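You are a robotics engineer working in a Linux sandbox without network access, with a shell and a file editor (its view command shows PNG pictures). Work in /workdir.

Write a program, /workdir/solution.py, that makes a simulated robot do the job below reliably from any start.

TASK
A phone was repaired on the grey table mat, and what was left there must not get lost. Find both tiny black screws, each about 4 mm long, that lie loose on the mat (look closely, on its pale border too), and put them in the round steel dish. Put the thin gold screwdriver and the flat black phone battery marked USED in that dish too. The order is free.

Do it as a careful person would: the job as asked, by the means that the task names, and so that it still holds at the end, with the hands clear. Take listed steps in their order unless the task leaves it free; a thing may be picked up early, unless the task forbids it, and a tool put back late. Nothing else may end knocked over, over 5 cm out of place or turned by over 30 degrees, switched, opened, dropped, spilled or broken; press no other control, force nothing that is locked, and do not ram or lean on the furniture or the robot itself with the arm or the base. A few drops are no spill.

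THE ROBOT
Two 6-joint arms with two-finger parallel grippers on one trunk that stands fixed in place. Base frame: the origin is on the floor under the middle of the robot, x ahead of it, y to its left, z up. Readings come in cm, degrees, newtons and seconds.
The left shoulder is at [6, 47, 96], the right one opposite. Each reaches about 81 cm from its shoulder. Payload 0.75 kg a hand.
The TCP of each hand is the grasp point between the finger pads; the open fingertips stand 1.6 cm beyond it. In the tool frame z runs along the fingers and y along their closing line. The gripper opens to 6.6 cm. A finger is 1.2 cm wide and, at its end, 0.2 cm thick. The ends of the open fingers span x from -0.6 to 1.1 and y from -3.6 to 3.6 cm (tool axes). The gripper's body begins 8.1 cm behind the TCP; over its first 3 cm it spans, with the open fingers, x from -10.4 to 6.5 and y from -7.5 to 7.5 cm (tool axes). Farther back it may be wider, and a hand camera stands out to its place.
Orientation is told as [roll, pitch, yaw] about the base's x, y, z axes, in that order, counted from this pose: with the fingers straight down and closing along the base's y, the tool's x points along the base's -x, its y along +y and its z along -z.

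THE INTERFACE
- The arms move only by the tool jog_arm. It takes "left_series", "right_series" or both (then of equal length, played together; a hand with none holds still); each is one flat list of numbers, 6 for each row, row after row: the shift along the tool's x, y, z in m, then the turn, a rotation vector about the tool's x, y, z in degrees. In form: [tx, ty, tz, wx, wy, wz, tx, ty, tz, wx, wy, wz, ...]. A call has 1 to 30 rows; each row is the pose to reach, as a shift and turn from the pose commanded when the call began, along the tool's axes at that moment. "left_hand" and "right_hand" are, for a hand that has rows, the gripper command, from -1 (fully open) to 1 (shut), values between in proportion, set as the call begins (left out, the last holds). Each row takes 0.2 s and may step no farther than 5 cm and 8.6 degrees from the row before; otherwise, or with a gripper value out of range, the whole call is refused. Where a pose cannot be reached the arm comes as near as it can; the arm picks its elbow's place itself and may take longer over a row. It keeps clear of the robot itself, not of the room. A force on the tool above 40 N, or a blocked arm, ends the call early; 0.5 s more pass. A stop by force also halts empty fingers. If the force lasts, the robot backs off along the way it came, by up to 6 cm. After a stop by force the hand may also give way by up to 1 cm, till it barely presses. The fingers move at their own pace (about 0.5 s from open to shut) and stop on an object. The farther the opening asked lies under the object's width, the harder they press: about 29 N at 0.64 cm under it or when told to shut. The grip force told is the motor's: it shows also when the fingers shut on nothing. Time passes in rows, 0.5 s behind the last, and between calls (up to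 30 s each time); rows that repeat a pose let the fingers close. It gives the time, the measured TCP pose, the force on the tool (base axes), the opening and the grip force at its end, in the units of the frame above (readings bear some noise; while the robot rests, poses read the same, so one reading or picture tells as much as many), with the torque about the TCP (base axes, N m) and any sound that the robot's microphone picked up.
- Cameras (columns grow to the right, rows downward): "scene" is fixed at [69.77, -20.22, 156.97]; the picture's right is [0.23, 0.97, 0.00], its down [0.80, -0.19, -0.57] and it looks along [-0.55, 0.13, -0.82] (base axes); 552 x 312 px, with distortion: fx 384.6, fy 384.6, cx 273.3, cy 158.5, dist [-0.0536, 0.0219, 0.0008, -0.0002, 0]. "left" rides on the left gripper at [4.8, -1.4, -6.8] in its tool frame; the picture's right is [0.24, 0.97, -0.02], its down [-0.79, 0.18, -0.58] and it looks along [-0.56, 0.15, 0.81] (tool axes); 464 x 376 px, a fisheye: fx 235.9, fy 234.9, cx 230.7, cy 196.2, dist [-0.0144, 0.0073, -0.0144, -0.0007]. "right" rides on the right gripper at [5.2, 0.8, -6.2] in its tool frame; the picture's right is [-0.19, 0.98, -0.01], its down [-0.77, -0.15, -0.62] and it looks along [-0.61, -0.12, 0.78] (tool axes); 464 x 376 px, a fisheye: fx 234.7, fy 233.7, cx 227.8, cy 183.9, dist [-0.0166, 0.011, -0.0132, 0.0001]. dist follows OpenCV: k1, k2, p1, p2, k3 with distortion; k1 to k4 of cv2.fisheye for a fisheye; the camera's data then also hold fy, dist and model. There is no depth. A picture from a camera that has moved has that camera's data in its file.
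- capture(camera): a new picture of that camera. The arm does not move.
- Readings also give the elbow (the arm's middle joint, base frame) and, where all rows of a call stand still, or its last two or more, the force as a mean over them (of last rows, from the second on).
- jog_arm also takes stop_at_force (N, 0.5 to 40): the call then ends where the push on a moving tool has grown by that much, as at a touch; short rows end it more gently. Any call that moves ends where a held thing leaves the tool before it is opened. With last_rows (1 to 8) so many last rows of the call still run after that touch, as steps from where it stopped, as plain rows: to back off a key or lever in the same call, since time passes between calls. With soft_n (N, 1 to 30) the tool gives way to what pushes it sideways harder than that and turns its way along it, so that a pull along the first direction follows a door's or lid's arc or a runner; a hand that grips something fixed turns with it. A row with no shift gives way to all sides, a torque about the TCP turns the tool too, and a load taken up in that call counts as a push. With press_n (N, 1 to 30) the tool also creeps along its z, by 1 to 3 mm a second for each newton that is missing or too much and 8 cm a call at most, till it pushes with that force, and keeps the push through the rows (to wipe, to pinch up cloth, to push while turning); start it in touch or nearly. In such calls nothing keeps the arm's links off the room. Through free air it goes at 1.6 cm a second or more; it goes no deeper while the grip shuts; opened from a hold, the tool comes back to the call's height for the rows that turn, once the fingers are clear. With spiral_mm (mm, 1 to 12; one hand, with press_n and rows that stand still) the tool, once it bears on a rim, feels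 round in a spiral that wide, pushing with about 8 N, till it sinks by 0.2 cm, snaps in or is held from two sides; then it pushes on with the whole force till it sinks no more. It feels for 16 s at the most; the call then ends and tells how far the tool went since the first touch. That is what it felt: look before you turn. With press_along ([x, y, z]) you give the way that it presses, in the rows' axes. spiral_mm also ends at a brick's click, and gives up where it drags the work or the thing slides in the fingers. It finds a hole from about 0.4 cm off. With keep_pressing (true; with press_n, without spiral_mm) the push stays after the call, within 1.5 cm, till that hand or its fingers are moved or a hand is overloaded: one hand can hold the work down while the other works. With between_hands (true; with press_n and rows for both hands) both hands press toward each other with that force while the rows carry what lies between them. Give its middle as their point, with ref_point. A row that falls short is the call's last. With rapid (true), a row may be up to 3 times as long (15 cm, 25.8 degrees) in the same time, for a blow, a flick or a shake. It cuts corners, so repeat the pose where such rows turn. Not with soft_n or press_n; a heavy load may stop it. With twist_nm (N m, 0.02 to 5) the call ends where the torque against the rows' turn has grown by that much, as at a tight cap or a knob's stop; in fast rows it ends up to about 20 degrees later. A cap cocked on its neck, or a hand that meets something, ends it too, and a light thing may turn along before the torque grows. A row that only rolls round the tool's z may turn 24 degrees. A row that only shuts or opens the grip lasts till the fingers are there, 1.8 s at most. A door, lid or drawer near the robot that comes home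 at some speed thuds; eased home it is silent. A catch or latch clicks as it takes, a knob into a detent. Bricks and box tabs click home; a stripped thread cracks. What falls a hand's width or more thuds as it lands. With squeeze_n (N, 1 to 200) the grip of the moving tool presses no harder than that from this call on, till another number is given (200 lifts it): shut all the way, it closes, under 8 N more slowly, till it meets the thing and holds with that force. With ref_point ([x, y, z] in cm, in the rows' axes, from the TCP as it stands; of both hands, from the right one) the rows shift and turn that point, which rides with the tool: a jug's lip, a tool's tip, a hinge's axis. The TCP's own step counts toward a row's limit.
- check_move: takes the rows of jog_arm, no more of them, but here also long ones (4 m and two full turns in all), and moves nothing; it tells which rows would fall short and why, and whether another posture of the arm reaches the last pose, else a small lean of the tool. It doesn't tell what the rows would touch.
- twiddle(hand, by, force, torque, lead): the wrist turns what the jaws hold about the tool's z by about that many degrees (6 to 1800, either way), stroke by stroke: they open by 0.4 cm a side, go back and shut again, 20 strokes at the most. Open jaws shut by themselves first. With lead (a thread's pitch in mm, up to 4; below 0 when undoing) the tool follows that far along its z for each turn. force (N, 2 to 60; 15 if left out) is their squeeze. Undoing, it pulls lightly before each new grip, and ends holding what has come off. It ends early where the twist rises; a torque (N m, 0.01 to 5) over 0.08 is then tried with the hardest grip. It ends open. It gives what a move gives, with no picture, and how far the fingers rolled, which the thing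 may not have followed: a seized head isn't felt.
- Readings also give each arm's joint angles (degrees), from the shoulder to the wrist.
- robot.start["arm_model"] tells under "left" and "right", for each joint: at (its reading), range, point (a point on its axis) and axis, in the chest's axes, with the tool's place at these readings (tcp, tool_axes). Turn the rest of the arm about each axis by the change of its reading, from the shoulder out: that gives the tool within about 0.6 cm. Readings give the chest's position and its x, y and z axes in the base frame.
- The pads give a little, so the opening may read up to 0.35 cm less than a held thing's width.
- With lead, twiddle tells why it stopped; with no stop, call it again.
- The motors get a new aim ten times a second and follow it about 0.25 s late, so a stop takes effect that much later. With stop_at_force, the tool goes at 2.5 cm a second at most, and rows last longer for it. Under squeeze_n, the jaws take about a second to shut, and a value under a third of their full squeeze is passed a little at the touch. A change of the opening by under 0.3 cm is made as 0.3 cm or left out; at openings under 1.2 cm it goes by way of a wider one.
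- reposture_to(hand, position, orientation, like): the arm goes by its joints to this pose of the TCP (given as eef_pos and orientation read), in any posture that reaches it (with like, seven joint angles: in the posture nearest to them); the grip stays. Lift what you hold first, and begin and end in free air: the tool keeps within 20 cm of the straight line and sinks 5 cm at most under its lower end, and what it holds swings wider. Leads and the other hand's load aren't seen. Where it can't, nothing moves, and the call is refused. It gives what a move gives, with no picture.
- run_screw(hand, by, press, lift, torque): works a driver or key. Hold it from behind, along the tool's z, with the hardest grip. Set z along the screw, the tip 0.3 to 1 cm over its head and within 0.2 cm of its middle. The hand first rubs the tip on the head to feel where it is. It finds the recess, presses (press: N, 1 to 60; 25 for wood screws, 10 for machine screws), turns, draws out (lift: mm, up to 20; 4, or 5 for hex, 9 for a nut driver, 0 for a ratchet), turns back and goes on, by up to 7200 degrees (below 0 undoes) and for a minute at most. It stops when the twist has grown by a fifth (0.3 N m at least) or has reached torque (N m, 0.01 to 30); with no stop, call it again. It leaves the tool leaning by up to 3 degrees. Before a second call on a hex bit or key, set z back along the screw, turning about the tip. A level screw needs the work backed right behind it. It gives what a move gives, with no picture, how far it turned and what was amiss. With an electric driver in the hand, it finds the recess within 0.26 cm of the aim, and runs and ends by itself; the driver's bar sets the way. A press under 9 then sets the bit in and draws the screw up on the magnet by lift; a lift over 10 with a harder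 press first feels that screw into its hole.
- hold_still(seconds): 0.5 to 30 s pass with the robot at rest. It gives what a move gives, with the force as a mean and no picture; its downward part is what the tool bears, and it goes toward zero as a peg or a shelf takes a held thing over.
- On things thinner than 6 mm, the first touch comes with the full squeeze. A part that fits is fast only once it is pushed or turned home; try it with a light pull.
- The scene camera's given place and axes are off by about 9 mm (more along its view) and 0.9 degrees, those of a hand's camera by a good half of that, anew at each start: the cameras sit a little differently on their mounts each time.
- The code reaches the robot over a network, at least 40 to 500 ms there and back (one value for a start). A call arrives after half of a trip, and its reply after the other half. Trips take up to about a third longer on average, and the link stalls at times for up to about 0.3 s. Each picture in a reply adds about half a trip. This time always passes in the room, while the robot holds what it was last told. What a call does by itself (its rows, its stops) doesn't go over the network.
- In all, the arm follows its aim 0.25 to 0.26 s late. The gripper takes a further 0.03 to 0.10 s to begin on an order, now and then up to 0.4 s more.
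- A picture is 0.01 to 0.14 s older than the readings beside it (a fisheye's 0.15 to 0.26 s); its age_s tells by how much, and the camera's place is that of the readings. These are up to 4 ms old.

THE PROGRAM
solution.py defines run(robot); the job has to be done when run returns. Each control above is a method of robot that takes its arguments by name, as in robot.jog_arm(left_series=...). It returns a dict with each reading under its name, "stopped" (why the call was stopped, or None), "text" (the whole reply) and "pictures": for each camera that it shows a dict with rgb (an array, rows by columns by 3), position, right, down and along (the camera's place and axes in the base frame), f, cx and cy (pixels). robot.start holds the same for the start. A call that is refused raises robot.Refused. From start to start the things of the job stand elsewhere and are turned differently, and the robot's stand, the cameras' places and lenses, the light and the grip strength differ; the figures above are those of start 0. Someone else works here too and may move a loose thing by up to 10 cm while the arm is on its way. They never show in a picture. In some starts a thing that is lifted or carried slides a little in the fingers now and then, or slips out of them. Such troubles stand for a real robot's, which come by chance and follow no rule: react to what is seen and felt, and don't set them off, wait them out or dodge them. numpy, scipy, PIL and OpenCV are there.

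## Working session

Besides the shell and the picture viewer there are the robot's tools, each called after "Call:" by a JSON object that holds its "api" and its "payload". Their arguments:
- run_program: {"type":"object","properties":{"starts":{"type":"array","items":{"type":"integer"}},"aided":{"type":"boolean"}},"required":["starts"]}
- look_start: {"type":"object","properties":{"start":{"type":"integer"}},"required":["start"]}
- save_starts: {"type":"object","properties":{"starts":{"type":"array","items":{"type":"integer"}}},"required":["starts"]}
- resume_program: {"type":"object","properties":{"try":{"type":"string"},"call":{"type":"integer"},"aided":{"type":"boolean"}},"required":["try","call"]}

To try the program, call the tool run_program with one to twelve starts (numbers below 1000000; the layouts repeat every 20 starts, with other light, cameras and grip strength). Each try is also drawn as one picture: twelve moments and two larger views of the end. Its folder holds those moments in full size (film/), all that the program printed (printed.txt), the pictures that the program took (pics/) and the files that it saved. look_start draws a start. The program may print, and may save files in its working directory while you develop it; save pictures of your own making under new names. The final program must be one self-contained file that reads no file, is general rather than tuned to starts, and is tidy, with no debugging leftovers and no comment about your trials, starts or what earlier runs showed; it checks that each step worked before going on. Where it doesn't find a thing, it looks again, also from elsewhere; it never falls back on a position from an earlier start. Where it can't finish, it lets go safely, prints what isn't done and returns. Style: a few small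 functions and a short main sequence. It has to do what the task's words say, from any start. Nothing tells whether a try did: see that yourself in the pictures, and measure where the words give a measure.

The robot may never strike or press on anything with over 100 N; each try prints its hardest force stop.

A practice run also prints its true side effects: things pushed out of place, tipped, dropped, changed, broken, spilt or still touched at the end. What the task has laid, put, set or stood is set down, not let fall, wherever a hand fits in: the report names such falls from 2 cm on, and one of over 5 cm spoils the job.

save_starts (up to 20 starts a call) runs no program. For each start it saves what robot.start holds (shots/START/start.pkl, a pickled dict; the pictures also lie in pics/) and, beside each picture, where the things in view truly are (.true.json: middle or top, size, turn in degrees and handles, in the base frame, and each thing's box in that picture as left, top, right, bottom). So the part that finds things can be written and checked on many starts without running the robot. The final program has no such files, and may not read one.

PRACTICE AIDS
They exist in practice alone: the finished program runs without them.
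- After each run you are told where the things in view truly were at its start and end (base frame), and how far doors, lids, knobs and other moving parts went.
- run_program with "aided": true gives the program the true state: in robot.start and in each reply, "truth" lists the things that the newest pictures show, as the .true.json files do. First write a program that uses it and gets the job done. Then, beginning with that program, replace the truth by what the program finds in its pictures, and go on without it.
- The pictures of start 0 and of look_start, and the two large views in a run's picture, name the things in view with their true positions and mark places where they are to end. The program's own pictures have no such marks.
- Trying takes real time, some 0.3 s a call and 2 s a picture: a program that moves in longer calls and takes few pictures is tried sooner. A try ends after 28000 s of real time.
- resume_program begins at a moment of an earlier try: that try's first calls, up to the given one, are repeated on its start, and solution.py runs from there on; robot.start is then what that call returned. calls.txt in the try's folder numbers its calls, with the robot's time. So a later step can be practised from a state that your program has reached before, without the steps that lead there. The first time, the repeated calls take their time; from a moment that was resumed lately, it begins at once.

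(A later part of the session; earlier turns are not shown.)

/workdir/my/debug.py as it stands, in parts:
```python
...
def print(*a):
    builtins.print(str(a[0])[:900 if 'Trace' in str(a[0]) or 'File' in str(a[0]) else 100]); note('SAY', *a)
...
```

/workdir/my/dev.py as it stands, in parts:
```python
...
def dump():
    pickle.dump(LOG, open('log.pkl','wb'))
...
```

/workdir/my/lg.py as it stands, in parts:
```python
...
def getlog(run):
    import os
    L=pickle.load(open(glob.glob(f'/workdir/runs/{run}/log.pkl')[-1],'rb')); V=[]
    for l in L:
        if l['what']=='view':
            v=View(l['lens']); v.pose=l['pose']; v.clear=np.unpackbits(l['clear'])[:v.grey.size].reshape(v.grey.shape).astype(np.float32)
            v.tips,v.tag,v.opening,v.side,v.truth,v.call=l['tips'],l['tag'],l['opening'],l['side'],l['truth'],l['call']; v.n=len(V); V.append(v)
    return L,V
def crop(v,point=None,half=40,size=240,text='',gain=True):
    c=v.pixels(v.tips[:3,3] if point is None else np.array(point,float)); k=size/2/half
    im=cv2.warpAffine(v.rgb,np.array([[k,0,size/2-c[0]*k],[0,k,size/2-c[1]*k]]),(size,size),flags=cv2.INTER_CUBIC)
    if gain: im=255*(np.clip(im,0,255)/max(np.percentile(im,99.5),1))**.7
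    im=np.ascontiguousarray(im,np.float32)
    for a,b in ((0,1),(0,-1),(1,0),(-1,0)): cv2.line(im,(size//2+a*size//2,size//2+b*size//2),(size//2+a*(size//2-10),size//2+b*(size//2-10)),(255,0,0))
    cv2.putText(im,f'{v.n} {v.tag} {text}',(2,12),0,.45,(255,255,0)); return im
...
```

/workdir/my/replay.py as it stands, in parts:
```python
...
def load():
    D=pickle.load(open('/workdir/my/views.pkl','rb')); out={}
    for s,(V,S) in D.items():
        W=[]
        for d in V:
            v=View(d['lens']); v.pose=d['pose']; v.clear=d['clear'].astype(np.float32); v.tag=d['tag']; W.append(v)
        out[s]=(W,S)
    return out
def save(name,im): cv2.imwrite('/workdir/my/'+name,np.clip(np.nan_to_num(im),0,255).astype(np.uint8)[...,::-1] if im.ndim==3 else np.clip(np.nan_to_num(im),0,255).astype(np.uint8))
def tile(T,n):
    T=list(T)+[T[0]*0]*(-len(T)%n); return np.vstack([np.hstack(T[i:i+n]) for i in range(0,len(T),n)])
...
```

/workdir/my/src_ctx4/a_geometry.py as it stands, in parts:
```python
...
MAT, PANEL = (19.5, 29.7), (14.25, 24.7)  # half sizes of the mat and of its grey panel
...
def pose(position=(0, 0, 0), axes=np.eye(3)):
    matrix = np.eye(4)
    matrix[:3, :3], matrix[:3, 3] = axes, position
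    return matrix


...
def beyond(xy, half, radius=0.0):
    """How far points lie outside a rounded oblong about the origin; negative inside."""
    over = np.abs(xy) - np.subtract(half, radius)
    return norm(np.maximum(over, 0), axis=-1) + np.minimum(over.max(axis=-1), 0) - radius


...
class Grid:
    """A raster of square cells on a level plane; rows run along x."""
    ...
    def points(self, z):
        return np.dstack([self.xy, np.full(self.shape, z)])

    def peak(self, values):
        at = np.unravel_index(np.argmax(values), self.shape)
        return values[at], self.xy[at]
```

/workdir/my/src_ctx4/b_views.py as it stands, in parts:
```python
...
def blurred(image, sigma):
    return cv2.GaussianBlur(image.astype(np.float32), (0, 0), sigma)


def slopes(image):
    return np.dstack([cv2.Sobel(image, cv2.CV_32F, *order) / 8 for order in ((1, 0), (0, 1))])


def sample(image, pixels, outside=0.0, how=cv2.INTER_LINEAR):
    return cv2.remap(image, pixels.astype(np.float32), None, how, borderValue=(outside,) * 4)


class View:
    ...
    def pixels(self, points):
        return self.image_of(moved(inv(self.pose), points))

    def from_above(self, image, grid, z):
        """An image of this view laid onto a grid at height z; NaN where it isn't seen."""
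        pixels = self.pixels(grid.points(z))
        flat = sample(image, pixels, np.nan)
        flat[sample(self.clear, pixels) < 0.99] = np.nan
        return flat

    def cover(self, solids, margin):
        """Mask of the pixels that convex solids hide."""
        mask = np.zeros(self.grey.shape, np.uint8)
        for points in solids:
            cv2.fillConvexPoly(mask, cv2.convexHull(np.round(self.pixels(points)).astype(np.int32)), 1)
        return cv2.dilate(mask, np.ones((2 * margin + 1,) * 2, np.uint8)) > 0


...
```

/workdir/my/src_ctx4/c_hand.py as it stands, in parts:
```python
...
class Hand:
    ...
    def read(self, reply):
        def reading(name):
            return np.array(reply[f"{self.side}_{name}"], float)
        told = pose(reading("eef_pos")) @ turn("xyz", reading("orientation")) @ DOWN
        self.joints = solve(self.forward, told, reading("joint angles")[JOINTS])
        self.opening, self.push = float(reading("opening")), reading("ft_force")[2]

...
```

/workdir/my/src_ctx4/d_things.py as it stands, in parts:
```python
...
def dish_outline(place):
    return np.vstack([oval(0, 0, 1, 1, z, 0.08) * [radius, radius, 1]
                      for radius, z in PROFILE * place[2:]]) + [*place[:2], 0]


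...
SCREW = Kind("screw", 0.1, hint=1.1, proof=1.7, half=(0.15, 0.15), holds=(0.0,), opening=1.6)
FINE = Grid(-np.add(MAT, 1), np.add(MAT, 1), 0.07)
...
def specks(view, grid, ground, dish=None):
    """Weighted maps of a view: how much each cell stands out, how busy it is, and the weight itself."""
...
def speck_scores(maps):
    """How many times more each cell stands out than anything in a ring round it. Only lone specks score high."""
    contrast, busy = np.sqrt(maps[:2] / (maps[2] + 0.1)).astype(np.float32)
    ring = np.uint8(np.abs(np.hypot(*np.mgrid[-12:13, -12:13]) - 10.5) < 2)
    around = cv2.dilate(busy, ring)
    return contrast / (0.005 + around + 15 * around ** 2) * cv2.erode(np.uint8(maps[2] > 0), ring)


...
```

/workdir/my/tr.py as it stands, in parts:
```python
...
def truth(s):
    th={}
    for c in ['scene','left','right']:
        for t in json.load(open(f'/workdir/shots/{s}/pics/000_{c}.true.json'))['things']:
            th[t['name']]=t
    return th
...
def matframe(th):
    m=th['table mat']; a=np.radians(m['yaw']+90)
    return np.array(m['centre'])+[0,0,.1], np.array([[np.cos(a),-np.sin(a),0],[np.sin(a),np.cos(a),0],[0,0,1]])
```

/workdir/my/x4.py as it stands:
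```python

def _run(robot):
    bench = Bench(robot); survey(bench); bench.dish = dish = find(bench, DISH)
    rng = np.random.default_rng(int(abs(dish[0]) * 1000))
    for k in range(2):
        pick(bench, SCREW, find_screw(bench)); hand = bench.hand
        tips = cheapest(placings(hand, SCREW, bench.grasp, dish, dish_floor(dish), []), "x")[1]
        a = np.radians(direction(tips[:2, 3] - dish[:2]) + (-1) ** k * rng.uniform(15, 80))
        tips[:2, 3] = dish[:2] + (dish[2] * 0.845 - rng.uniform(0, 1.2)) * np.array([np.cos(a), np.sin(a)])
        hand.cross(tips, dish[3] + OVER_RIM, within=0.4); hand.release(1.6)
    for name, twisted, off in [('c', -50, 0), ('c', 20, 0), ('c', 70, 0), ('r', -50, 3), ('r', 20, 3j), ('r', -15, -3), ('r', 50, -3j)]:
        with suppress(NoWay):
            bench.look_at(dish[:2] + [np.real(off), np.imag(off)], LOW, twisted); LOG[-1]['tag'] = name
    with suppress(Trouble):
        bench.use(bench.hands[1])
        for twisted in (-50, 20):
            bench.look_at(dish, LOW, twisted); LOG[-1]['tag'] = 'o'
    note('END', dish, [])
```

Call:
{"api": "run_program", "payload": {"starts": [59,55,36,12,1,23], "aided": true}}

```text
start 59: the program ran to its end; ended at 244 s after 133 calls; force stops 0; side effects: tiny screw was let fall 3 cm into its place; tiny screw was let fall 4 cm into its place; picture: runs/022_start59/film.png
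truly, at the start (base frame, cm): steel parts dish middle [40.8, -6.9, 80.0], turned 14.0 degrees; precision screwdriver middle [35.5, 8.6, 78.3], turned -24.0 degrees; used phone battery middle [32.0, -24.9, 78.1], turned -33.0 degrees; screwdriver swivel cap middle [33.3, 3.6, 78.3], turned to -0.0 degrees (shut 0.0, open 360.0); table mat middle [45.6, -0.7, 77.8], turned -95.0 degrees; red glasses middle [46.1, 20.3, 79.9], turned -64.0 degrees; red glasses left arm middle [46.5, 20.1, 78.6], turned to -0.0 degrees (shut 0.0, open 84.0); red glasses right arm middle [46.3, 20.9, 78.4], turned to -0.0 degrees (shut 0.0, open 84.0); green phone middle [56.9, -4.9, 78.4], turned 173.0 degrees; black glasses middle [53.2, 18.1, 79.8], turned -51.0 degrees; black glasses left arm middle [53.7, 18.0, 78.5], turned to -0.0 degrees (shut 0.0, open 84.0); black glasses right arm middle [53.4, 18.8, 78.4], turned to -0.0 degrees (shut 0.0, open 84.0)
truly, at the end (base frame, cm): steel parts dish middle [40.8, -6.9, 80.0], turned 14.0 degrees; precision screwdriver middle [35.5, 8.6, 78.3], turned -24.0 degrees; used phone battery middle [32.0, -24.9, 78.1], turned -33.0 degrees; table mat middle [45.6, -0.7, 77.8], turned -95.0 degrees; screwdriver swivel cap middle [33.3, 3.6, 78.3], turned to -0.0 degrees (shut 0.0, open 360.0); green phone middle [56.9, -4.9, 78.4], turned 173.0 degrees; red glasses middle [46.1, 20.3, 79.9], turned -64.0 degrees; red glasses left arm middle [46.5, 20.1, 78.6], turned to -0.0 degrees (shut 0.0, open 84.0); black glasses middle [53.2, 18.1, 79.8], turned -51.0 degrees; red glasses right arm middle [46.3, 20.9, 78.4], turned to -0.0 degrees (shut 0.0, open 84.0); black glasses left arm middle [53.8, 18.0, 78.5], turned to -0.0 degrees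 (shut 0.0, open 84.0); black glasses right arm middle [53.4, 18.8, 78.4], turned to -0.0 degrees (shut 0.0, open 84.0); black pry stick middle [69.6, -11.1, 78.1], turned -97.0 degrees; small dust brush middle [73.1, -17.9, 78.1], turned 87.0 degrees; new phone battery middle [75.2, 6.4, 77.9], turned -93.0 degrees
truly, parts that move: screwdriver swivel cap turns from 0 (shut) to 360 (open) degrees: -0 at the start, -0 to -0 on the way, -0 at the end; red glasses left arm turns from 0 (shut) to 84 (open) degrees: -0 at the start, -0 to -0 on the way, -0 at the end; red glasses right arm turns from 0 (shut) to 84 (open) degrees: -0 at the start, -0 to -0 on the way, -0 at the end; black glasses left arm turns from 0 (shut) to 84 (open) degrees: -0 at the start, -0 to -0 on the way, -0 at the end; black glasses right arm turns from 0 (shut) to 84 (open) degrees: -0 at the start, -0 to -0 on the way, -0 at the end; phone volume rocker turns from 0 (shut) to 3 (open) degrees: -0 at the start, -0 to -0 on the way, 0 at the end; phone power button slides from 0 (shut) to 1 (open) mm: -0 at the start, -0 to -0 on the way, -0 at the end; glasses case lid turns from 0 (shut) to 95 (open) degrees: -0 at the start, -0 to -0 on the way, -0 at the end

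start 55: the program ran to its end; ended at 13 s after 12 calls; force stops 1, the hardest at 40 N; side effects: none; picture: runs/022_start55/film.png
truly, at the start (base frame, cm): steel parts dish middle [50.8, -59.1, 78.6], turned -86.0 degrees; precision screwdriver middle [64.5, -44.3, 76.7], turned -136.0 degrees; used phone battery middle [40.9, -72.3, 76.5], turned -125.0 degrees
truly, at the end (base frame, cm): steel parts dish middle [50.8, -59.1, 78.6], turned -86.0 degrees; precision screwdriver middle [64.5, -44.3, 76.7], turned -136.0 degrees; used phone battery middle [40.9, -72.3, 76.5], turned -125.0 degrees
"solution.py", line 847, in survey
    bench.park()
    ~~~~~~~~~~^^
  File "solution.py", line 816, in park
    hand.park(swing)
    ~~~~~~~~~^^^^^^^
  File "solution.py", line 566, in park
    self.turn_joints(goal)
    ~~~~~~~~~~~~~~~~^^^^^^
  File "solution.py", line 498, in turn_joints
    self.glide(stage, pace, in_turn=True)
    ~~~~~~~~~~^^^^^^^^^^^^^^^^^^^^^^^^^^^
  File "solution.py", line 477, in glide
    self.command(path[first:first + 24])
    ~~~~~~~~~~~~^^^^^^^^^^^^^^^^^^^^^^^^
  File "solution.py", line 1094, in command
    try: _command(self, path, **o)
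         ~~~~~~~~^^^^^^^^^^^^^^^^^
  File "solution.py", line 452, in command
    raise Stopped(f"the {self.side} arm: {stop}")
<run_path>.Stopped: the left arm: stopped in row 1 (left hand): the force on the tool passed its limit at 40 N (the readings are from after the stop); the commanded pose is now the measured one

start 36: the program ran to its end; ended at 264 s after 157 calls; force stops 0; side effects: tiny screw was let fall 4 cm into its place; tiny screw was let fall 3 cm into its place; picture: runs/022_start36/film.png
truly, at the start (base frame, cm): steel parts dish middle [50.1, 54.9, 78.9], turned 53.0 degrees; precision screwdriver middle [40.7, 63.7, 77.0], turned 175.0 degrees; used phone battery middle [64.8, 51.6, 76.8], turned -31.0 degrees
truly, at the end (base frame, cm): steel parts dish middle [50.1, 54.9, 78.9], turned 53.0 degrees; precision screwdriver middle [40.7, 63.7, 77.0], turned 175.0 degrees; used phone battery middle [64.8, 51.6, 76.8], turned -31.0 degrees; table mat middle [56.1, 65.8, 76.5], turned -46.0 degrees
truly, parts that move: red glasses left arm turns from 0 (shut) to 84 (open) degrees: -0 at the start, -0 to -0 on the way, -0 at the end; red glasses right arm turns from 0 (shut) to 84 (open) degrees: -0 at the start, -0 to -0 on the way, -0 at the end; black glasses right arm turns from 0 (shut) to 84 (open) degrees: -0 at the start, -0 to -0 on the way, -0 at the end; black glasses left arm turns from 0 (shut) to 84 (open) degrees: -0 at the start, -0 to -0 on the way, -0 at the end; glasses case lid turns from 0 (shut) to 95 (open) degrees: -0 at the start, -0 to -0 on the way, -0 at the end; screwdriver swivel cap turns from 0 (shut) to 360 (open) degrees: 0 at the start, 0 to 0 on the way, -0 at the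 end; phone volume rocker turns from 0 (shut) to 3 (open) degrees: -0 at the start, -0 to -0 on the way, 0 at the end; phone power button slides from 0 (shut) to 1 (open) mm: -0 at the start, -0 to -0 on the way, -0 at the end

start 12: the program ran to its end; ended at 196 s after 122 calls; force stops 0; side effects: tiny screw was let fall 2 cm into its place; tiny screw was let fall 4 cm into its place; picture: runs/022_start12/film.png
truly, at the start (base frame, cm): steel parts dish middle [57.2, -49.9, 78.6], turned 59.0 degrees; precision screwdriver middle [62.6, -37.3, 76.9], turned 102.0 degrees; used phone battery middle [51.2, -64.0, 76.7], turned 154.0 degrees; table mat middle [63.9, -52.9, 76.4], turned -132.0 degrees
truly, at the end (base frame, cm): steel parts dish middle [57.2, -49.9, 78.6], turned 59.0 degrees; precision screwdriver middle [62.6, -37.3, 76.9], turned 102.0 degrees; used phone battery middle [51.2, -64.0, 76.7], turned 154.0 degrees; table mat middle [63.9, -52.9, 76.4], turned -132.0 degrees
truly, parts that move: red glasses left arm turns from 0 (shut) to 84 (open) degrees: -0 at the start, -0 to -0 on the way, -0 at the end; red glasses right arm turns from 0 (shut) to 84 (open) degrees: -0 at the start, -0 to -0 on the way, -0 at the end; black glasses left arm turns from 0 (shut) to 84 (open) degrees: -0 at the start, -0 to -0 on the way, -0 at the end; black glasses right arm turns from 0 (shut) to 84 (open) degrees: -0 at the start, -0 to -0 on the way, -0 at the end; screwdriver swivel cap turns from 0 (shut) to 360 (open) degrees: -0 at the start, -0 to -0 on the way, -0 at the end; phone volume rocker turns from 0 (shut) to 3 (open) degrees: -0 at the start, -0 to -0 on the way, 0 at the end; phone power button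 slides from 0 (shut) to 1 (open) mm: -0 at the start, -0 to -0 on the way, -0 at the end

start 1: the program ran to its end; ended at 214 s after 120 calls; force stops 0; side effects: tiny screw was let fall 3 cm into its place; tiny screw was let fall 3 cm into its place; picture: runs/022_start1/film.png
truly, at the start (base frame, cm): steel parts dish middle [36.3, 1.0, 79.0], turned 40.0 degrees; precision screwdriver middle [34.7, 17.1, 77.4], turned 128.0 degrees; used phone battery middle [33.9, -13.4, 77.2], turned 161.0 degrees; table mat middle [44.1, 4.8, 76.9], turned -92.0 degrees; red glasses middle [43.4, 25.8, 78.8], turned -61.0 degrees; red glasses left arm middle [43.9, 25.6, 77.6], turned to -0.0 degrees (shut 0.0, open 84.0); red glasses right arm middle [43.7, 26.4, 77.4], turned to -0.0 degrees (shut 0.0, open 84.0); black glasses middle [50.7, 24.0, 78.8], turned -48.0 degrees; green phone middle [55.6, 1.2, 77.5], turned 176.0 degrees; black glasses left arm middle [51.2, 23.9, 77.6], turned to -0.0 degrees (shut 0.0, open 84.0); black glasses right arm middle [50.8, 24.7, 77.5], turned to -0.0 degrees (shut 0.0, open 84.0); black pry stick middle [71.5, -4.6, 77.1], turned -85.0 degrees
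truly, at the end (base frame, cm): steel parts dish middle [36.3, 1.1, 79.0], turned 40.0 degrees; precision screwdriver middle [34.7, 17.1, 77.4], turned 128.0 degrees; used phone battery middle [33.9, -13.4, 77.2], turned 161.0 degrees; table mat middle [44.1, 4.8, 76.9], turned -92.0 degrees; phone volume rocker middle [51.3, -3.0, 77.6], turned to 0.0 degrees (shut 0.0, open 3.0); screwdriver swivel cap middle [39.0, 20.5, 77.4], turned to -0.0 degrees (shut 0.0, open 360.0); green phone middle [55.6, 1.2, 77.5], turned 176.0 degrees; red glasses middle [43.5, 25.8, 78.8], turned -61.0 degrees; red glasses left arm middle [43.9, 25.6, 77.6], turned to -0.0 degrees (shut 0.0, open 84.0); red glasses right arm middle [43.7, 26.4, 77.4], turned to -0.0 degrees (shut 0.0, open 84.0); black glasses middle [50.7, 24.0, 78.8], turned -48.0 degrees; black glasses left arm middle [51.2, 23.9, 77.6], turned to -0.0 degrees (shut 0.0, open 84.0); black glasses right arm middle [50.8, 24.7, 77.5], turned to -0.0 degrees (shut 0.0, open 84.0); black pry stick middle [71.5, -4.6, 77.1], turned -85.0 degrees; new phone battery middle [74.0, 14.1, 77.0], turned -69.0 degrees; small dust brush middle [78.3, -9.0, 77.2], turned 109.0 degrees
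truly, parts that move: red glasses left arm turns from 0 (shut) to 84 (open) degrees: -0 at the start, -0 to -0 on the way, -0 at the end; red glasses right arm turns from 0 (shut) to 84 (open) degrees: -0 at the start, -0 to -0 on the way, -0 at the end; black glasses left arm turns from 0 (shut) to 84 (open) degrees: -0 at the start, -0 to -0 on the way, -0 at the end; black glasses right arm turns from 0 (shut) to 84 (open) degrees: -0 at the start, -0 to -0 on the way, -0 at the end; screwdriver swivel cap turns from 0 (shut) to 360 (open) degrees: -0 at the start, -0 to -0 on the way, -0 at the end; phone volume rocker turns from 0 (shut) to 3 (open) degrees: 0 at the start, 0 to 0 on the way, 0 at the end; phone power button slides from 0 (shut) to 1 (open) mm: -0 at the start, -0 to -0 on the way, -0 at the end; glasses case lid turns from 0 (shut) to 95 (open) degrees: -0 at the start, -0 to -0 on the way, -0 at the end

start 23: the program ran to its end; ended at 365 s after 203 calls; force stops 0; side effects: tiny screw was let fall 4 cm into its place; picture: runs/022_start23/film.png
truly, at the start (base frame, cm): steel parts dish middle [38.4, 3.4, 78.8], turned 93.0 degrees; precision screwdriver middle [30.5, 21.4, 77.0], turned 10.0 degrees; used phone battery middle [43.8, -10.5, 76.8], turned -6.0 degrees; screwdriver swivel cap middle [31.5, 16.0, 77.0], turned to -0.0 degrees (shut 0.0, open 360.0); table mat middle [41.0, 12.4, 76.5], turned -89.0 degrees; red glasses middle [39.2, 33.4, 78.4], turned -58.0 degrees; green phone middle [52.7, 9.5, 77.1], turned 179.0 degrees; red glasses left arm middle [39.6, 33.2, 77.2], turned to -0.0 degrees (shut 0.0, open 84.0); red glasses right arm middle [39.3, 34.0, 77.1], turned to -0.0 degrees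 (shut 0.0, open 84.0); black glasses middle [46.5, 31.9, 78.5], turned -45.0 degrees; black glasses left arm middle [47.1, 32.0, 77.2], turned to -0.0 degrees (shut 0.0, open 84.0); black glasses right arm middle [46.6, 32.7, 77.1], turned to -0.0 degrees (shut 0.0, open 84.0); charging plug middle [66.3, -8.9, 76.7], turned 93.0 degrees
truly, at the end (base frame, cm): tiny screw middle [42.8, -0.7, 78.2], turned 170.0 degrees; steel parts dish middle [38.4, 3.4, 78.8], turned 93.0 degrees; precision screwdriver middle [30.5, 21.4, 77.0], turned 10.0 degrees; used phone battery middle [43.8, -10.5, 76.8], turned -6.0 degrees; green phone middle [52.7, 9.5, 77.1], turned 179.0 degrees; phone power button middle [48.7, 8.4, 77.2], slid to -0.0 (shut 0.0, open 0.1); phone volume rocker middle [48.7, 5.1, 77.2], turned to -0.0 degrees (shut 0.0, open 3.0); table mat middle [41.0, 12.4, 76.5], turned -89.0 degrees; black pry stick middle [68.8, 2.2, 76.8], turned -93.0 degrees; white sim card middle [71.9, 12.6, 76.5], turned -29.0 degrees; yellow sim card middle [72.9, 14.5, 76.5], turned -126.0 degrees; new phone battery middle [70.8, 23.8, 76.6], turned -38.0 degrees; black glasses left arm middle [47.1, 32.0, 77.2], turned to -0.0 degrees (shut 0.0, open 84.0); black glasses middle [46.5, 31.9, 78.5], turned -45.0 degrees; black glasses right arm middle [46.6, 32.7, 77.1], turned to -0.0 degrees (shut 0.0, open 84.0); red glasses left arm middle [39.6, 33.2, 77.2], turned to -0.0 degrees (shut 0.0, open 84.0)
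truly, parts that move: screwdriver swivel cap turns from 0 (shut) to 360 (open) degrees: -0 at the start, -0 to -0 on the way, 0 at the end; red glasses left arm turns from 0 (shut) to 84 (open) degrees: -0 at the start, -0 to -0 on the way, -0 at the end; red glasses right arm turns from 0 (shut) to 84 (open) degrees: -0 at the start, -0 to -0 on the way, -0 at the end; black glasses left arm turns from 0 (shut) to 84 (open) degrees: -0 at the start, -0 to -0 on the way, -0 at the end; black glasses right arm turns from 0 (shut) to 84 (open) degrees: -0 at the start, -0 to -0 on the way, -0 at the end; glasses case lid turns from 0 (shut) to 95 (open) degrees: -0 at the start, -0 to -0 on the way, -0 at the end; phone volume rocker turns from 0 (shut) to 3 (open) degrees: -0 at the start, -0 to -0 on the way, -0 at the end; phone power button slides from 0 (shut) to 1 (open) mm: -0 at the start, -0 to -0 on the way, -0 at the end
Traceback (most recent call last):
  File "solution.py", line 1116, in run
    try: _run(Spy(robot))
         ~~~~^^^^^^^^^^^^
  File "solution.py", line 1125, in _run
    pick(bench, SCREW, find_screw(bench)); hand = bench.hand
    ~~~~^^^^^^^^^^^^^^^^^^^^^^^^^^^^^^^^^
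  File "solution.py", line 984, in pick
    raise Trouble(f"the {kind.name} stayed on the mat")
<run_path>.Trouble: the screw stayed on the mat
```

```bash
cd /workdir && grep -v '^    call\|^  view' runs/022_start23/trace.txt | cut -c1-110 | head -90; cd my; python3 - <<'E'
from lg import *
L,V=getlog('022_start23')
th=tr.truth(23); c,R=tr.matframe(th)
last=None
for v in V:
    S=[((np.array(t['centre'])-c)@R).round(1).tolist() for t in (v.truth or []) if t['name']=='tiny screw']
    if S and S!=last: print(v.n,S); last=S
E
```

```text
locate dish 1 [-1.3 -6.7] 0.42
sight dish 1 [-1.3  -6.55  8.46  4.15] 0.31 0.77
locate battery 1 [  3.3 -21.3] 0.47
sight battery 1 [  3.33 -21.32  80.05   0.37] 0.5 0.87
locate screwdriver 1 [-14.7 -29.1] 0.14
locate dish 1 [-2.5 -9.3] 0.53
sight dish 1 [-2.47 -9.19  7.99  3.82] 0.62 0.83
locate battery 1 [  2.3 -23.1] 0.42
sight battery 1 [  2.19 -23.09  83.59   0.34] 0.48 0.68
locate screwdriver 1 [-10.1   8.7] 0.62
sight screwdriver 1 [-10.04   8.66  98.54   0.46] 0.72 1.0
locate dish 2 [-2.7 -9.1] 0.53
sight dish 2 [-2.59 -9.06  8.02  3.95] 0.77 1.0
sweep 49 1.0 [ 10.5 -24.5]
sweep 48 0.87 [ 10.6 -24.5]
sweep 47 0.82 [ 11.4 -20. ]
sweep 46 0.82 [ 10.7 -18.3]
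sweep 45 0.81 [ 10.6 -24.5]
sweep 44 1.82 [ -8.3 -24.9]
again 2.17 [ -8.39 -24.82]
speck 1 0.086 2.06 [ -8.37 -24.87]
speck 2 0.181 2.63 [ -8.35 -24.84]
AIM screw [-0.06 -0.    0.03  0.05 -0.02 -0.08]
HELD screw 0.19
sweep 49 0.98 [ -4.8 -24.5]
sweep 48 0.93 [ -4.9 -24.5]
sweep 47 1.16 [ -9.9 -19.8]
again 1.08 [-10.   -19.85]
sweep 46 1.0 [  7.2 -24.4]
sweep 45 1.0 [  7.2 -24.4]
sweep 44 1.0 [  7.2 -24.4]
sweep 43 1.0 [  7.2 -24.4]
sweep 42 0.98 [ 10.4 -24.5]
sweep 41 0.98 [ 10.4 -24.5]
sweep 40 0.94 [ 10.7 -24.5]
sweep 39 0.91 [ 10.6 -24.5]
sweep 38 1.15 [-11.4   1.6]
again 0.57 [-11.4    1.71]
sweep 37 0.91 [ 10.6 -24.5]
sweep 36 0.91 [ 10.6 -24.5]
sweep 35 0.94 [14.9  0.2]
sweep 34 0.91 [ 10.6 -24.5]
sweep 33 0.81 [-14.2  10.5]
sweep 32 0.81 [-14.2  10.5]
sweep 31 0.81 [-14.2  10.5]
sweep 30 0.81 [-14.2  10.5]
sweep 29 0.81 [-14.2  10.5]
sweep 28 0.81 [-14.2  10.5]
sweep 27 0.81 [-14.2  10.5]
sweep 26 0.81 [-14.2  10.5]
sweep 25 0.81 [-14.2  10.5]
sweep 24 0.89 [-12.   16.1]
sweep 23 1.12 [-11.9  16.1]
again 0.84 [-11.89  16.06]
sweep 22 0.91 [-13.6  23.8]
sweep 21 0.91 [-13.6  23.8]
sweep 20 0.91 [-13.6  23.8]
sweep 19 1.55 [12.2 -4.6]
again 1.69 [12.19 -4.59]
speck 1 0.075 1.71 [12.35 -4.22]
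speck 2 0.095 1.53 [12.16 -3.81]
AIM screw [-0.34  0.11 -0.83 -0.95 -0.32  0.51]
speck 1 0.111 2.16 [12.02 -4.37]
SAY Traceback (most recent call last):
  File "solution.py", line 1116, in run
    try: _run(Spy(robot))
         ~~~~^^^^^^^^^^^^
  File "solution.py", line 1125, in _run
    pick(bench, SCREW, find_screw(bench)); hand = bench.hand
    ~~~~^^^^^^^^^^^^^^^^^^^^^^^^^^^^^^^^^
  File "solution.py", line 984, in pick
    raise Trouble(f"the {kind.name} stayed on the mat")
<run_path>.Trouble: the screw stayed on the mat

5 [[-8.4, -24.8, 0.2]]
8 [[-10.0, -19.7, 0.2]]
9 [[-8.4, -24.8, 0.2], [-10.0, -19.7, 0.2]]
28 [[-10.0, -19.7, 0.2]]
42 [[1.6, -13.1, 1.6], [-10.0, -19.7, 0.2]]
43 [[1.6, -13.1, 1.6]]
```

```bash
cd /workdir/my; python3 - <<'E'
from lg import *
L,V=getlog('022_start23')
T=[]
for p in ([-10,-19.75,.1],[-8.4,-24.8,.1],[12.19,-4.59,.1]):
    W=[v for v in V if norm(v.pose[:3,3]-p)<20 and sample(v.clear,v.pixels(np.array([[p]])))[0,0]>.99]
    W=sorted(sorted(W,key=lambda v:norm(v.pose[:3,3]-p))[:16],key=lambda v:v.n)
    if p[0]==-8.4: W=W[:8]
    t=[crop(v,p,half=24,size=150,text='%.0f'%norm(v.pose[:3,3]-p),gain=False)*1.3 for v in W]; T+=t+[t[0]*0]*(-len(t)%8)
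save('a.png',tile(T,8))
E
```

```text
(no output)
```

View /workdir/my/a.png

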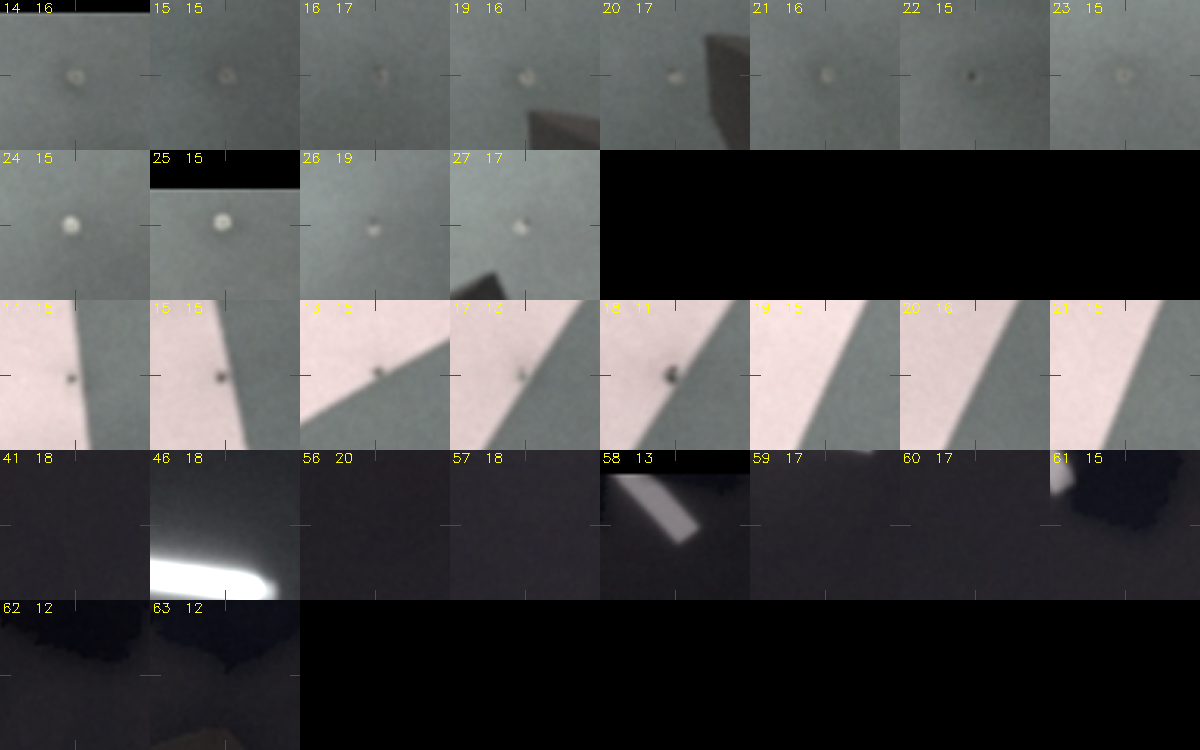

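```bash
cd /workdir
cd my && nproc && cat > t42.py <<'E'
from lg import *
import os,sys
from multiprocessing import Pool
def sweeps(L,V):
    """lists of views used by each find_screw call, and the accepted place"""
    out=[];cur=None;n=-1
    for l in L:
        if l['what']=='view': n+=1
        elif l['a'][0]=='sweep':
            if l['a'][1]==49: cur=dict(views=[],found=None,close=[]); out.append(cur)
            if cur: cur['views'].append(V[n])
        elif l['a'][0]=='again' and cur: cur['views']+=V[n-1:n+1]; cur['close']+=[n-1,n]; cur['cand']=l['a'][2]
        elif l['a'][0]=='HELD' and l['a'][1]=='screw' and cur and 'cand' in cur: cur['found']=cur['cand']
    return out
def job(run):
    cv2.setNumThreads(1)
    L,V=getlog(run); S=sweeps(L,V); true=[s['found'] for s in S if s['found'] is not None]
    if run=='022_start23': true.append(np.array([-10,-19.75]))
    rat=[];ph=[]
    for s in S:
        for v in s['views']:
            f=v.from_above(blurred(v.rgb.mean(axis=2),4),FINE,.1); m=np.nanmedian(f)
            for t in true:
                i=tuple(((t-FINE.low)/FINE.cell).round().astype(int)); rat.append(f[i]/m)
            x=f[(np.abs(FINE.xy-[11.7,-3.2])<[3,6.5]).all(axis=2)]/m; ph+=list(x[np.isfinite(x)][::50])
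    return run,np.nanmin(rat+[9]),ph
if __name__=='__main__':
    runs=[os.path.basename(os.path.dirname(f)) for p in ('010','011','013','014','018','022') for f in sorted(glob.glob(f'/workdir/runs/{p}_*/log.pkl'))]
    R=Pool(4).map(job,runs)
    print(sorted(round(float(r[1]),2) for r in R)); print(np.percentile(sum((r[2] for r in R),[]),[5,25,50,75,90,95]).round(2))
E
time python3 t42.py
```

```text
2
[0.25, 0.51, 0.52, 0.53, 0.54, 0.62, 0.62, 0.63, 0.71, 0.71, 0.8, 0.83, 0.87, 0.93, 0.94, 0.97, 0.99, 1.05, 1.05, 1.07, 1.14, 9.0, 9.0, 9.0, 9.0, 9.0, 9.0, 9.0, 9.0, 9.0, 9.0, 9.0, 9.0, 9.0, 9.0, 9.0, 9.0]
[0.23 0.32 0.44 0.67 0.92 1.1 ]
real	0m28.995s
user	0m42.715s
sys	0m11.195s
```

```bash
cd /workdir/my && cat > t43.py <<'E'
from t42 import *
def ratio(v,xy,reach=.25):
    g=Grid(xy-2.5,xy+2.5,FINE.cell); c,b,w=specks(v,g,0); off=norm(g.xy-xy,axis=2)
    if (w[off<.9]==0).any(): return np.nan
    c=np.sqrt(c/(w+.1)); return c[off<reach].max()/(.005+c[(off>.55)&(off<.9)].max())
def job(run):
    cv2.setNumThreads(1)
    L,V=getlog(run); n=-1; true=[]; false=[]; at=None
    for l in L:
        if l['what']=='view': n+=1
        elif l['a'][0]=='speck': at=np.array(l['a'][4])
        elif l['a'][0]=='again' and l['a'][1]<1.1: false.append(np.array(l['a'][2]))
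        elif l['a'][0]=='HELD' and l['a'][1]=='screw': true.append((at,n))
    if run=='022_start23': true=true[:1]+[(np.array([-10,-19.8]),99)]; false.append(np.array([12.19,-4.59]))
    false=[(f,999) for f in false if min([norm(f-t[0]) for t in true]+[9])>1]
    rows=[]
    for k,(xy,last) in enumerate(true+false):
        for v in V[:last]:
            d=v.pose[:3,3]-np.r_[xy,0]
            if norm(d)<21:
                r=ratio(v,xy)
                if np.isfinite(r): rows.append((run,k,k<len(true),beyond(xy,PANEL,2.3),d,r,v.n))
    return rows
if __name__=='__main__':
    runs=[os.path.basename(os.path.dirname(f)) for p in ('008','010','011','013','014','018','022') for f in sorted(glob.glob(f'/workdir/runs/{p}_*/log.pkl'))]
    runs=[r for r in runs if 'speck' in open(f'/workdir/runs/{r}/trace.txt').read()]
    pickle.dump(sum(Pool(2).map(job,runs),[]),open('rows.pkl','wb'))
E
time python3 t43.py && python3 - <<'E'
import pickle,numpy as np
R=pickle.load(open('/workdir/my/rows.pkl','rb'))
ang=lambda d:np.degrees(np.arctan2(np.hypot(*d[:2]),d[2]))
for name,sel in (('grey',lambda r:r[2] and r[3]<-.3),('pale',lambda r:r[2] and r[3]>=-.3),('false',lambda r:not r[2])):
    print(name,len({r[:2] for r in R if sel(r)}))
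    for a,b in ((0,10),(10,20),(20,30),(30,40),(40,60)):
        x=np.array([r[5] for r in R if sel(r) and a<=ang(r[4])<b])
        if len(x): print('  ',a,b,len(x),np.percentile(x,[0,10,25,50,90,100]).round(1),'>1.4: %.2f'%(x>1.4).mean())
print([(r[6],round(ang(r[4])),round(float(r[5]),1)) for r in R if r[:2]==('022_start23',1)])
print([(r[0],r[1],r[6],round(float(r[5]),1)) for r in R if not r[2] and r[5]>1.3])
E
```

```text
grey 31
   0 10 1 [4.3 4.3 4.3 4.3 4.3 4.3] >1.4: 1.00
   10 20 79 [ 0.1  1.1  1.6  2.6  6.6 18.7] >1.4: 0.77
   20 30 53 [0.1 1.1 2.6 3.9 7.7 9.4] >1.4: 0.85
   30 40 29 [0.2 1.8 2.5 3.5 6.6 8.1] >1.4: 0.90
   40 60 16 [0.4 0.6 1.5 3.9 6.7 7.8] >1.4: 0.75
pale 46
   0 10 19 [ 0.8  1.2  2.1  2.6  6.9 11.6] >1.4: 0.84
   10 20 112 [ 0.1  2.1  2.8  5.7 12.  17.6] >1.4: 0.97
   20 30 69 [ 1.6  2.6  3.4  6.6 11.3 14.1] >1.4: 1.00
   30 40 28 [1.7 2.  2.4 3.8 6.4 8.2] >1.4: 1.00
   40 60 5 [2.  2.2 2.5 3.6 5.1 5.7] >1.4: 1.00
false 7
   10 20 22 [0.7 0.8 0.9 1.3 1.6 1.8] >1.4: 0.32
   20 30 16 [0.6 0.7 0.8 1.2 1.7 1.8] >1.4: 0.44
   30 40 12 [0.5 0.5 0.6 0.6 1.2 1.2] >1.4: 0.00
   40 60 7 [0.5 0.6 0.6 0.8 1.4 1.4] >1.4: 0.14
[(15, 16, 2.7), (21, 22, 2.9), (22, 14, 3.6), (23, 14, 1.6), (24, 15, 11.9), (26, 37, 4.9)]
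[('014_start40', 1, 67, 1.8), ('014_start40', 1, 68, 1.6), ('014_start40', 1, 70, 1.4), ('014_start40', 1, 140, 1.6), ('014_start40', 1, 141, 1.5), ('014_start40', 1, 144, 1.8), ('014_start40', 1, 194, 1.3), ('014_start40', 1, 195, 1.3), ('014_start40', 2, 67, 1.8), ('014_start40', 2, 68, 1.6), ('014_start40', 2, 70, 1.4), ('014_start40', 2, 140, 1.6), ('014_start40', 2, 141, 1.5), ('014_start40', 2, 144, 1.8), ('014_start40', 2, 194, 1.3), ('014_start40', 2, 195, 1.3), ('018_start44', 2, 7, 1.4), ('022_start23', 2, 32, 1.4), ('022_start23', 3, 51, 1.6), ('022_start23', 3, 53, 1.5)]
real	0m5.477s
user	0m6.720s
sys	0m2.680s
```

```bash
cd /workdir/my && python3 - <<'E'
from lg import *
L,V=getlog('022_start23')
T=[]
for xy,ns in ((np.array([-10,-19.8]),(20,21,22,23,24,25,26,27)),(np.array([12.19,-4.59]),(41,46,55,56,57,58,59,60))):
    g=Grid(xy-2.5,xy+2.49,FINE.cell); off=norm(g.xy-xy,axis=2); ring=(off>.6)&(off<.87); tot=0; A=[];B=[]
    for n in ns:
        m=specks(V[n],g,0); tot=tot+m; c,b=np.sqrt(m[:2]/(m[2]+1e-9))
        print(n,'w %.2f c %.3f ring c %.3f ring b %.3f seen %.2f | score %.2f'%(m[2].max(),c[off<.25].max(),c[ring].max(),b[ring].max(),(m[2][ring]>0).mean(),speck_scores(tot)[off<.25].max()))
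        A.append(cv2.resize(np.dstack([c*2500,b*2500,(m[2]==0)*120]),(150,150)))
    T+=A
save('a.png',tile(T,8))
E
```

```text
20 w 0.90 c 0.000 ring c 0.016 ring b 0.026 seen 0.26 | score 0.00
21 w 0.94 c 0.073 ring c 0.020 ring b 0.039 seen 1.00 | score 1.14
22 w 1.03 c 0.072 ring c 0.015 ring b 0.038 seen 1.00 | score 1.10
23 w 1.05 c 0.035 ring c 0.016 ring b 0.040 seen 1.00 | score 1.01
24 w 1.04 c 0.281 ring c 0.018 ring b 0.029 seen 1.00 | score 2.81
25 w 1.11 c 0.167 ring c 0.017 ring b 0.030 seen 0.45 | score 2.79
26 w 0.65 c 0.109 ring c 0.013 ring b 0.033 seen 1.00 | score 2.70
27 w 0.76 c 0.114 ring c 0.017 ring b 0.028 seen 0.68 | score 2.58
41 w 0.68 c 0.014 ring c 0.018 ring b 0.023 seen 1.00 | score 0.39
46 w 0.88 c 0.010 ring c 0.014 ring b 0.163 seen 1.00 | score 0.06
55 w 0.00 c 0.000 ring c 0.000 ring b 0.000 seen 0.00 | score 0.06
56 w 0.49 c 0.018 ring c 0.024 ring b 0.024 seen 1.00 | score 0.08
57 w 0.65 c 0.013 ring c 0.020 ring b 0.020 seen 1.00 | score 0.10
58 w 1.65 c 0.995 ring c 0.114 ring b 0.178 seen 0.56 | score 1.64
59 w 0.90 c 0.012 ring c 0.018 ring b 0.021 seen 1.00 | score 1.73
60 w 0.92 c 0.013 ring c 0.015 ring b 0.015 seen 1.00 | score 1.80
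```

View /workdir/my/a.png

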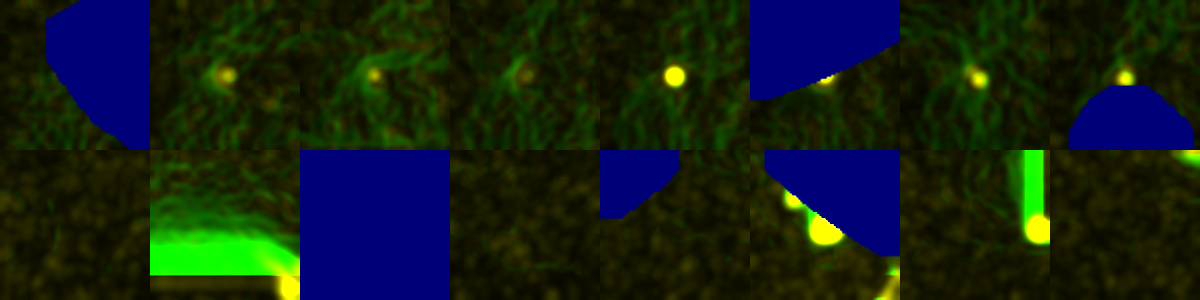

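```bash
cd /workdir/my && cat > t44.py <<'E'
from t42 import *
def specks2(view, grid, ground, dish=None):
    if dish is not None:
        view = copy(view)
        view.clear = view.clear * ~view.cover([dish_outline(dish)[:, 0]], 1)
    flat = view.from_above(blurred(view.rgb.mean(axis=2), 0.5), grid, ground + SCREW.height)
    seen, flat = cv2.erode(np.uint8(np.isfinite(flat)), np.ones((19, 19))), np.nan_to_num(flat)
    plain = cv2.medianBlur(np.uint8(flat + 0.5), 15)
    contrast = blurred(((flat - plain) / (plain + 20.0)) ** 2, 1.5)
    slope = 3 * norm(slopes(blurred(np.log(flat + 20), 1.5)), axis=2)
    slope[(np.abs(beyond(grid.xy, PANEL, 2.3)) < 0.4) | (beyond(grid.xy, MAT, 1.5) > -0.4)] = 0
    distance = norm(grid.points(ground) - view.pose[:3, 3], axis=2)
    return [np.array([contrast, np.maximum(contrast, slope ** 2 - f**2), seen]) * seen * (15 / distance) ** 4 * (distance < 26) for f in (0,.04,.06)]
def job(run):
    cv2.setNumThreads(1)
    L,V=getlog(run); true=[]; S=sweeps(L,V); dish=None
    for l in L:
        if l['what']=='view': continue
        a=l['a']
        if a[0]=='speck': at=np.array(a[4])
        elif a[0]=='HELD' and a[1]=='screw': true.append(at)
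        elif a[0]=='sight' and a[1]=='dish': d=a[3]
        elif a[0]=='sweep' and dish is None: dish=d
    if run=='022_start23': true=true[:1]+[np.array([-10,-19.8])]
    if run=='014_start40': true+= [s['cand'] for s in S[:2]]
    inside=beyond(FINE.xy, MAT, 1.5) < -0.4; other=inside.copy()
    for t in true: other&=norm(FINE.xy-t,axis=2)>1
    tr_,fa=[],[(0,0)]*3; cnt=[]
    for s in S:
        E=np.zeros((3,3,*FINE.shape))
        for k,v in enumerate(s['views']):
            E+=specks2(v,FINE,0,dish); sc=[speck_scores(e) for e in E]
            for i in range(3):
                p=FINE.peak(sc[i]*other)
                if p[0]>fa[i][0]: fa[i]=(round(float(p[0]),2),p[1].round(1).tolist())
        if s['found'] is not None and not other[tuple(((s['found']-FINE.low)/FINE.cell).astype(int))]:
            tr_.append([round(float(x[norm(FINE.xy-s['found'],axis=2)<.5].max()),1) for x in sc])
    return f'{run} {sum(len(s["views"]) for s in S)} true {tr_} false {[f[0] for f in fa]} {fa[1][1]}'
if __name__=='__main__':
    runs=[os.path.basename(os.path.dirname(f)) for p in ('010','011','014','018','022') for f in sorted(glob.glob(f'/workdir/runs/{p}_*/log.pkl'))]
    print('\n'.join(Pool(2).map(job,runs,1)))
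E
grep -m1 sweep ../runs/010_start6/trace.txt ../runs/011_start20/trace.txt; time python3 t44.py
```

```text
../runs/010_start6/trace.txt:sweep 49 4.93 [-17.9 -11. ]
../runs/011_start20/trace.txt:sweep 49 1.03 [  6.9 -24.5]
010_start14 5 true [] false [1.09, 1.27, 1.27] [-1.8, -24.4]
010_start3 8 true [] false [0.88, 1.24, 1.24] [-14.1, -11.0]
010_start6 6 true [] false [1.09, 1.21, 1.21] [-5.1, -19.9]
010_start8 5 true [] false [1.1, 1.36, 1.36] [-11.3, -19.7]
011_start10 120 true [] false [1.43, 1.43, 1.43] [14.2, -14.5]
011_start11 112 true [] false [3.26, 7.16, 7.16] [-6.5, -10.5]
011_start15 9 true [] false [0.81, 1.08, 1.08] [-17.9, -20.1]
011_start17 8 true [] false [1.13, 1.13, 1.16] [7.0, -24.4]
011_start20 207 true [] false [3.27, 3.36, 3.36] [-13.8, -18.2]
011_start22 17 true [] false [1.01, 1.16, 1.16] [-14.1, -17.1]
011_start32 5 true [] false [1.11, 1.11, 1.11] [-14.1, -16.9]
011_start39 4 true [] false [1.19, 1.37, 1.37] [-10.8, -15.6]
014_start40 163 true [[4.3, 7.3, 7.3]] false [1.3, 1.51, 1.51] [-11.9, 16.1]
014_start42 11 true [[6.1, 6.1, 6.1], [6.6, 11.3, 11.3]] false [1.05, 1.46, 1.46] [5.0, -24.5]
014_start46 12 true [[4.2, 4.2, 4.2], [7.4, 12.3, 12.3]] false [1.11, 1.26, 1.26] [-3.3, -24.0]
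014_start48 9 true [[2.5, 3.4, 3.4], [4.6, 7.3, 7.3]] false [1.16, 1.24, 1.24] [-3.4, -24.4]
014_start50 15 true [[6.8, 10.6, 10.6], [5.9, 10.6, 10.6]] false [0.92, 1.46, 1.46] [-7.8, -24.5]
014_start51 11 true [[7.3, 10.1, 10.1], [2.5, 4.1, 4.1]] false [1.05, 1.17, 1.17] [-14.1, -14.0]
014_start56 16 true [[2.0, 2.0, 2.0], [3.4, 5.6, 5.6]] false [1.01, 1.1, 1.1] [2.5, -12.4]
014_start58 7 true [[3.7, 6.7, 6.7], [1.9, 3.9, 4.1]] false [1.0, 1.19, 1.19] [-13.9, -12.1]
018_start41 6 true [[3.9, 6.2, 6.2], [1.7, 1.7, 1.7]] false [1.05, 1.29, 1.29] [-14.1, -12.4]
018_start43 15 true [[1.8, 1.8, 1.8], [2.7, 5.0, 5.4]] false [0.93, 1.14, 1.14] [-11.6, -17.8]
018_start44 16 true [[2.2, 2.2, 2.2], [2.1, 3.4, 3.4]] false [1.18, 1.22, 1.22] [7.3, -24.5]
018_start45 20 true [[7.1, 8.6, 8.6], [3.8, 7.0, 7.0]] false [1.27, 1.27, 1.27] [8.6, -24.3]
018_start47 6 true [[2.4, 4.7, 4.7], [3.2, 4.1, 4.1]] false [1.16, 1.53, 1.53] [11.4, -19.9]
018_start49 8 true [[2.7, 5.1, 5.1], [2.6, 3.9, 3.9]] false [1.01, 1.06, 1.06] [-0.1, -22.7]
018_start52 16 true [[6.0, 9.9, 9.9], [3.3, 7.1, 7.1]] false [1.06, 1.43, 1.43] [-3.0, 10.0]
018_start60 13 true [[3.0, 3.2, 3.2], [5.3, 8.2, 8.2]] false [1.0, 1.3, 1.3] [8.8, -18.8]
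022_start1 6 true [[5.0, 7.2, 7.2], [1.3, 1.3, 1.3]] false [1.02, 1.11, 1.15] [3.4, -18.4]
022_start12 9 true [[4.0, 6.3, 6.3], [3.4, 5.6, 5.6]] false [0.98, 1.08, 1.13] [-5.4, -24.4]
022_start23 47 true [[2.2, 2.2, 2.2]] false [1.69, 1.78, 1.9] [12.2, -4.6]
022_start36 15 true [[1.7, 1.7, 1.7], [3.8, 5.5, 5.5]] false [0.99, 1.11, 1.11] [-1.9, -10.0]
022_start55 0 true [] false [0, 0, 0] 0
022_start59 8 true [[4.6, 7.7, 7.7], [2.1, 2.1, 2.1]] false [0.95, 1.06, 1.09] [-9.2, -18.3]
real	1m37.576s
user	2m45.760s
sys	0m23.720s
```

```bash
cd /workdir/my && cat > t45.py <<'E'
from t42 import *
T=[]
for run,k in (('022_start1',1),('022_start36',0),('018_start43',0),('014_start56',0),('022_start59',1),('018_start44',0)):
    L,V=getlog(run); s=sweeps(L,V)[k]; xy=s['found']; g=Grid(xy-1.75,xy+1.74,FINE.cell); off=norm(g.xy-xy,axis=2); row=[]; tot=0; t2=0
    for v in s['views'][-3:]:
        m=specks(v,g,0); tot=tot+m
        flat=np.nan_to_num(v.from_above(blurred(v.rgb.mean(axis=2), 0.5), g, .1))
        P=[cv2.medianBlur(np.uint8(flat + 0.5), 15)]+[ndimage.median_filter(flat,size) for size in ((1,17),(17,1))]
        t2=t2+np.min([blurred(((flat-p)/(p+20.))**2,1.5) for p in P],axis=0)*m[2]
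        row.append(v.from_above(v.rgb,g,.1))
    for x in (tot[0],t2):
        c=np.sqrt(x/(tot[2]+.1)); row.append(np.dstack([c*1500]*3)); print(run,xy.round(1),'%.3f %.3f'%(c[off<.25].max(),c[(off>.6)&(off<.87)].max()),end=' | ')
    print(); T+=[cv2.resize(np.nan_to_num(r).astype(np.float32),(150,150),interpolation=cv2.INTER_CUBIC) for r in row]
save('a.png',tile(T,5))
E
python3 t45.py
```

```text
022_start1 [-14.4 -19.3] 0.144 0.052 | 022_start1 [-14.4 -19.3] 0.060 0.012 | 
022_start36 [-14.1 -14.6] 0.284 0.053 | 022_start36 [-14.1 -14.6] 0.179 0.024 | 
018_start43 [ -8.3 -24.8] 0.192 0.045 | 018_start43 [ -8.3 -24.8] 0.074 0.011 | 
014_start56 [-14.  -14.6] 0.254 0.054 | 014_start56 [-14.  -14.6] 0.127 0.019 | 
022_start59 [-14.8 -14. ] 0.218 0.042 | 022_start59 [-14.8 -14. ] 0.206 0.019 | 
018_start44 [-14.3 -19.5] 0.172 0.039 | 018_start44 [-14.3 -19.5] 0.066 0.016 | 
```

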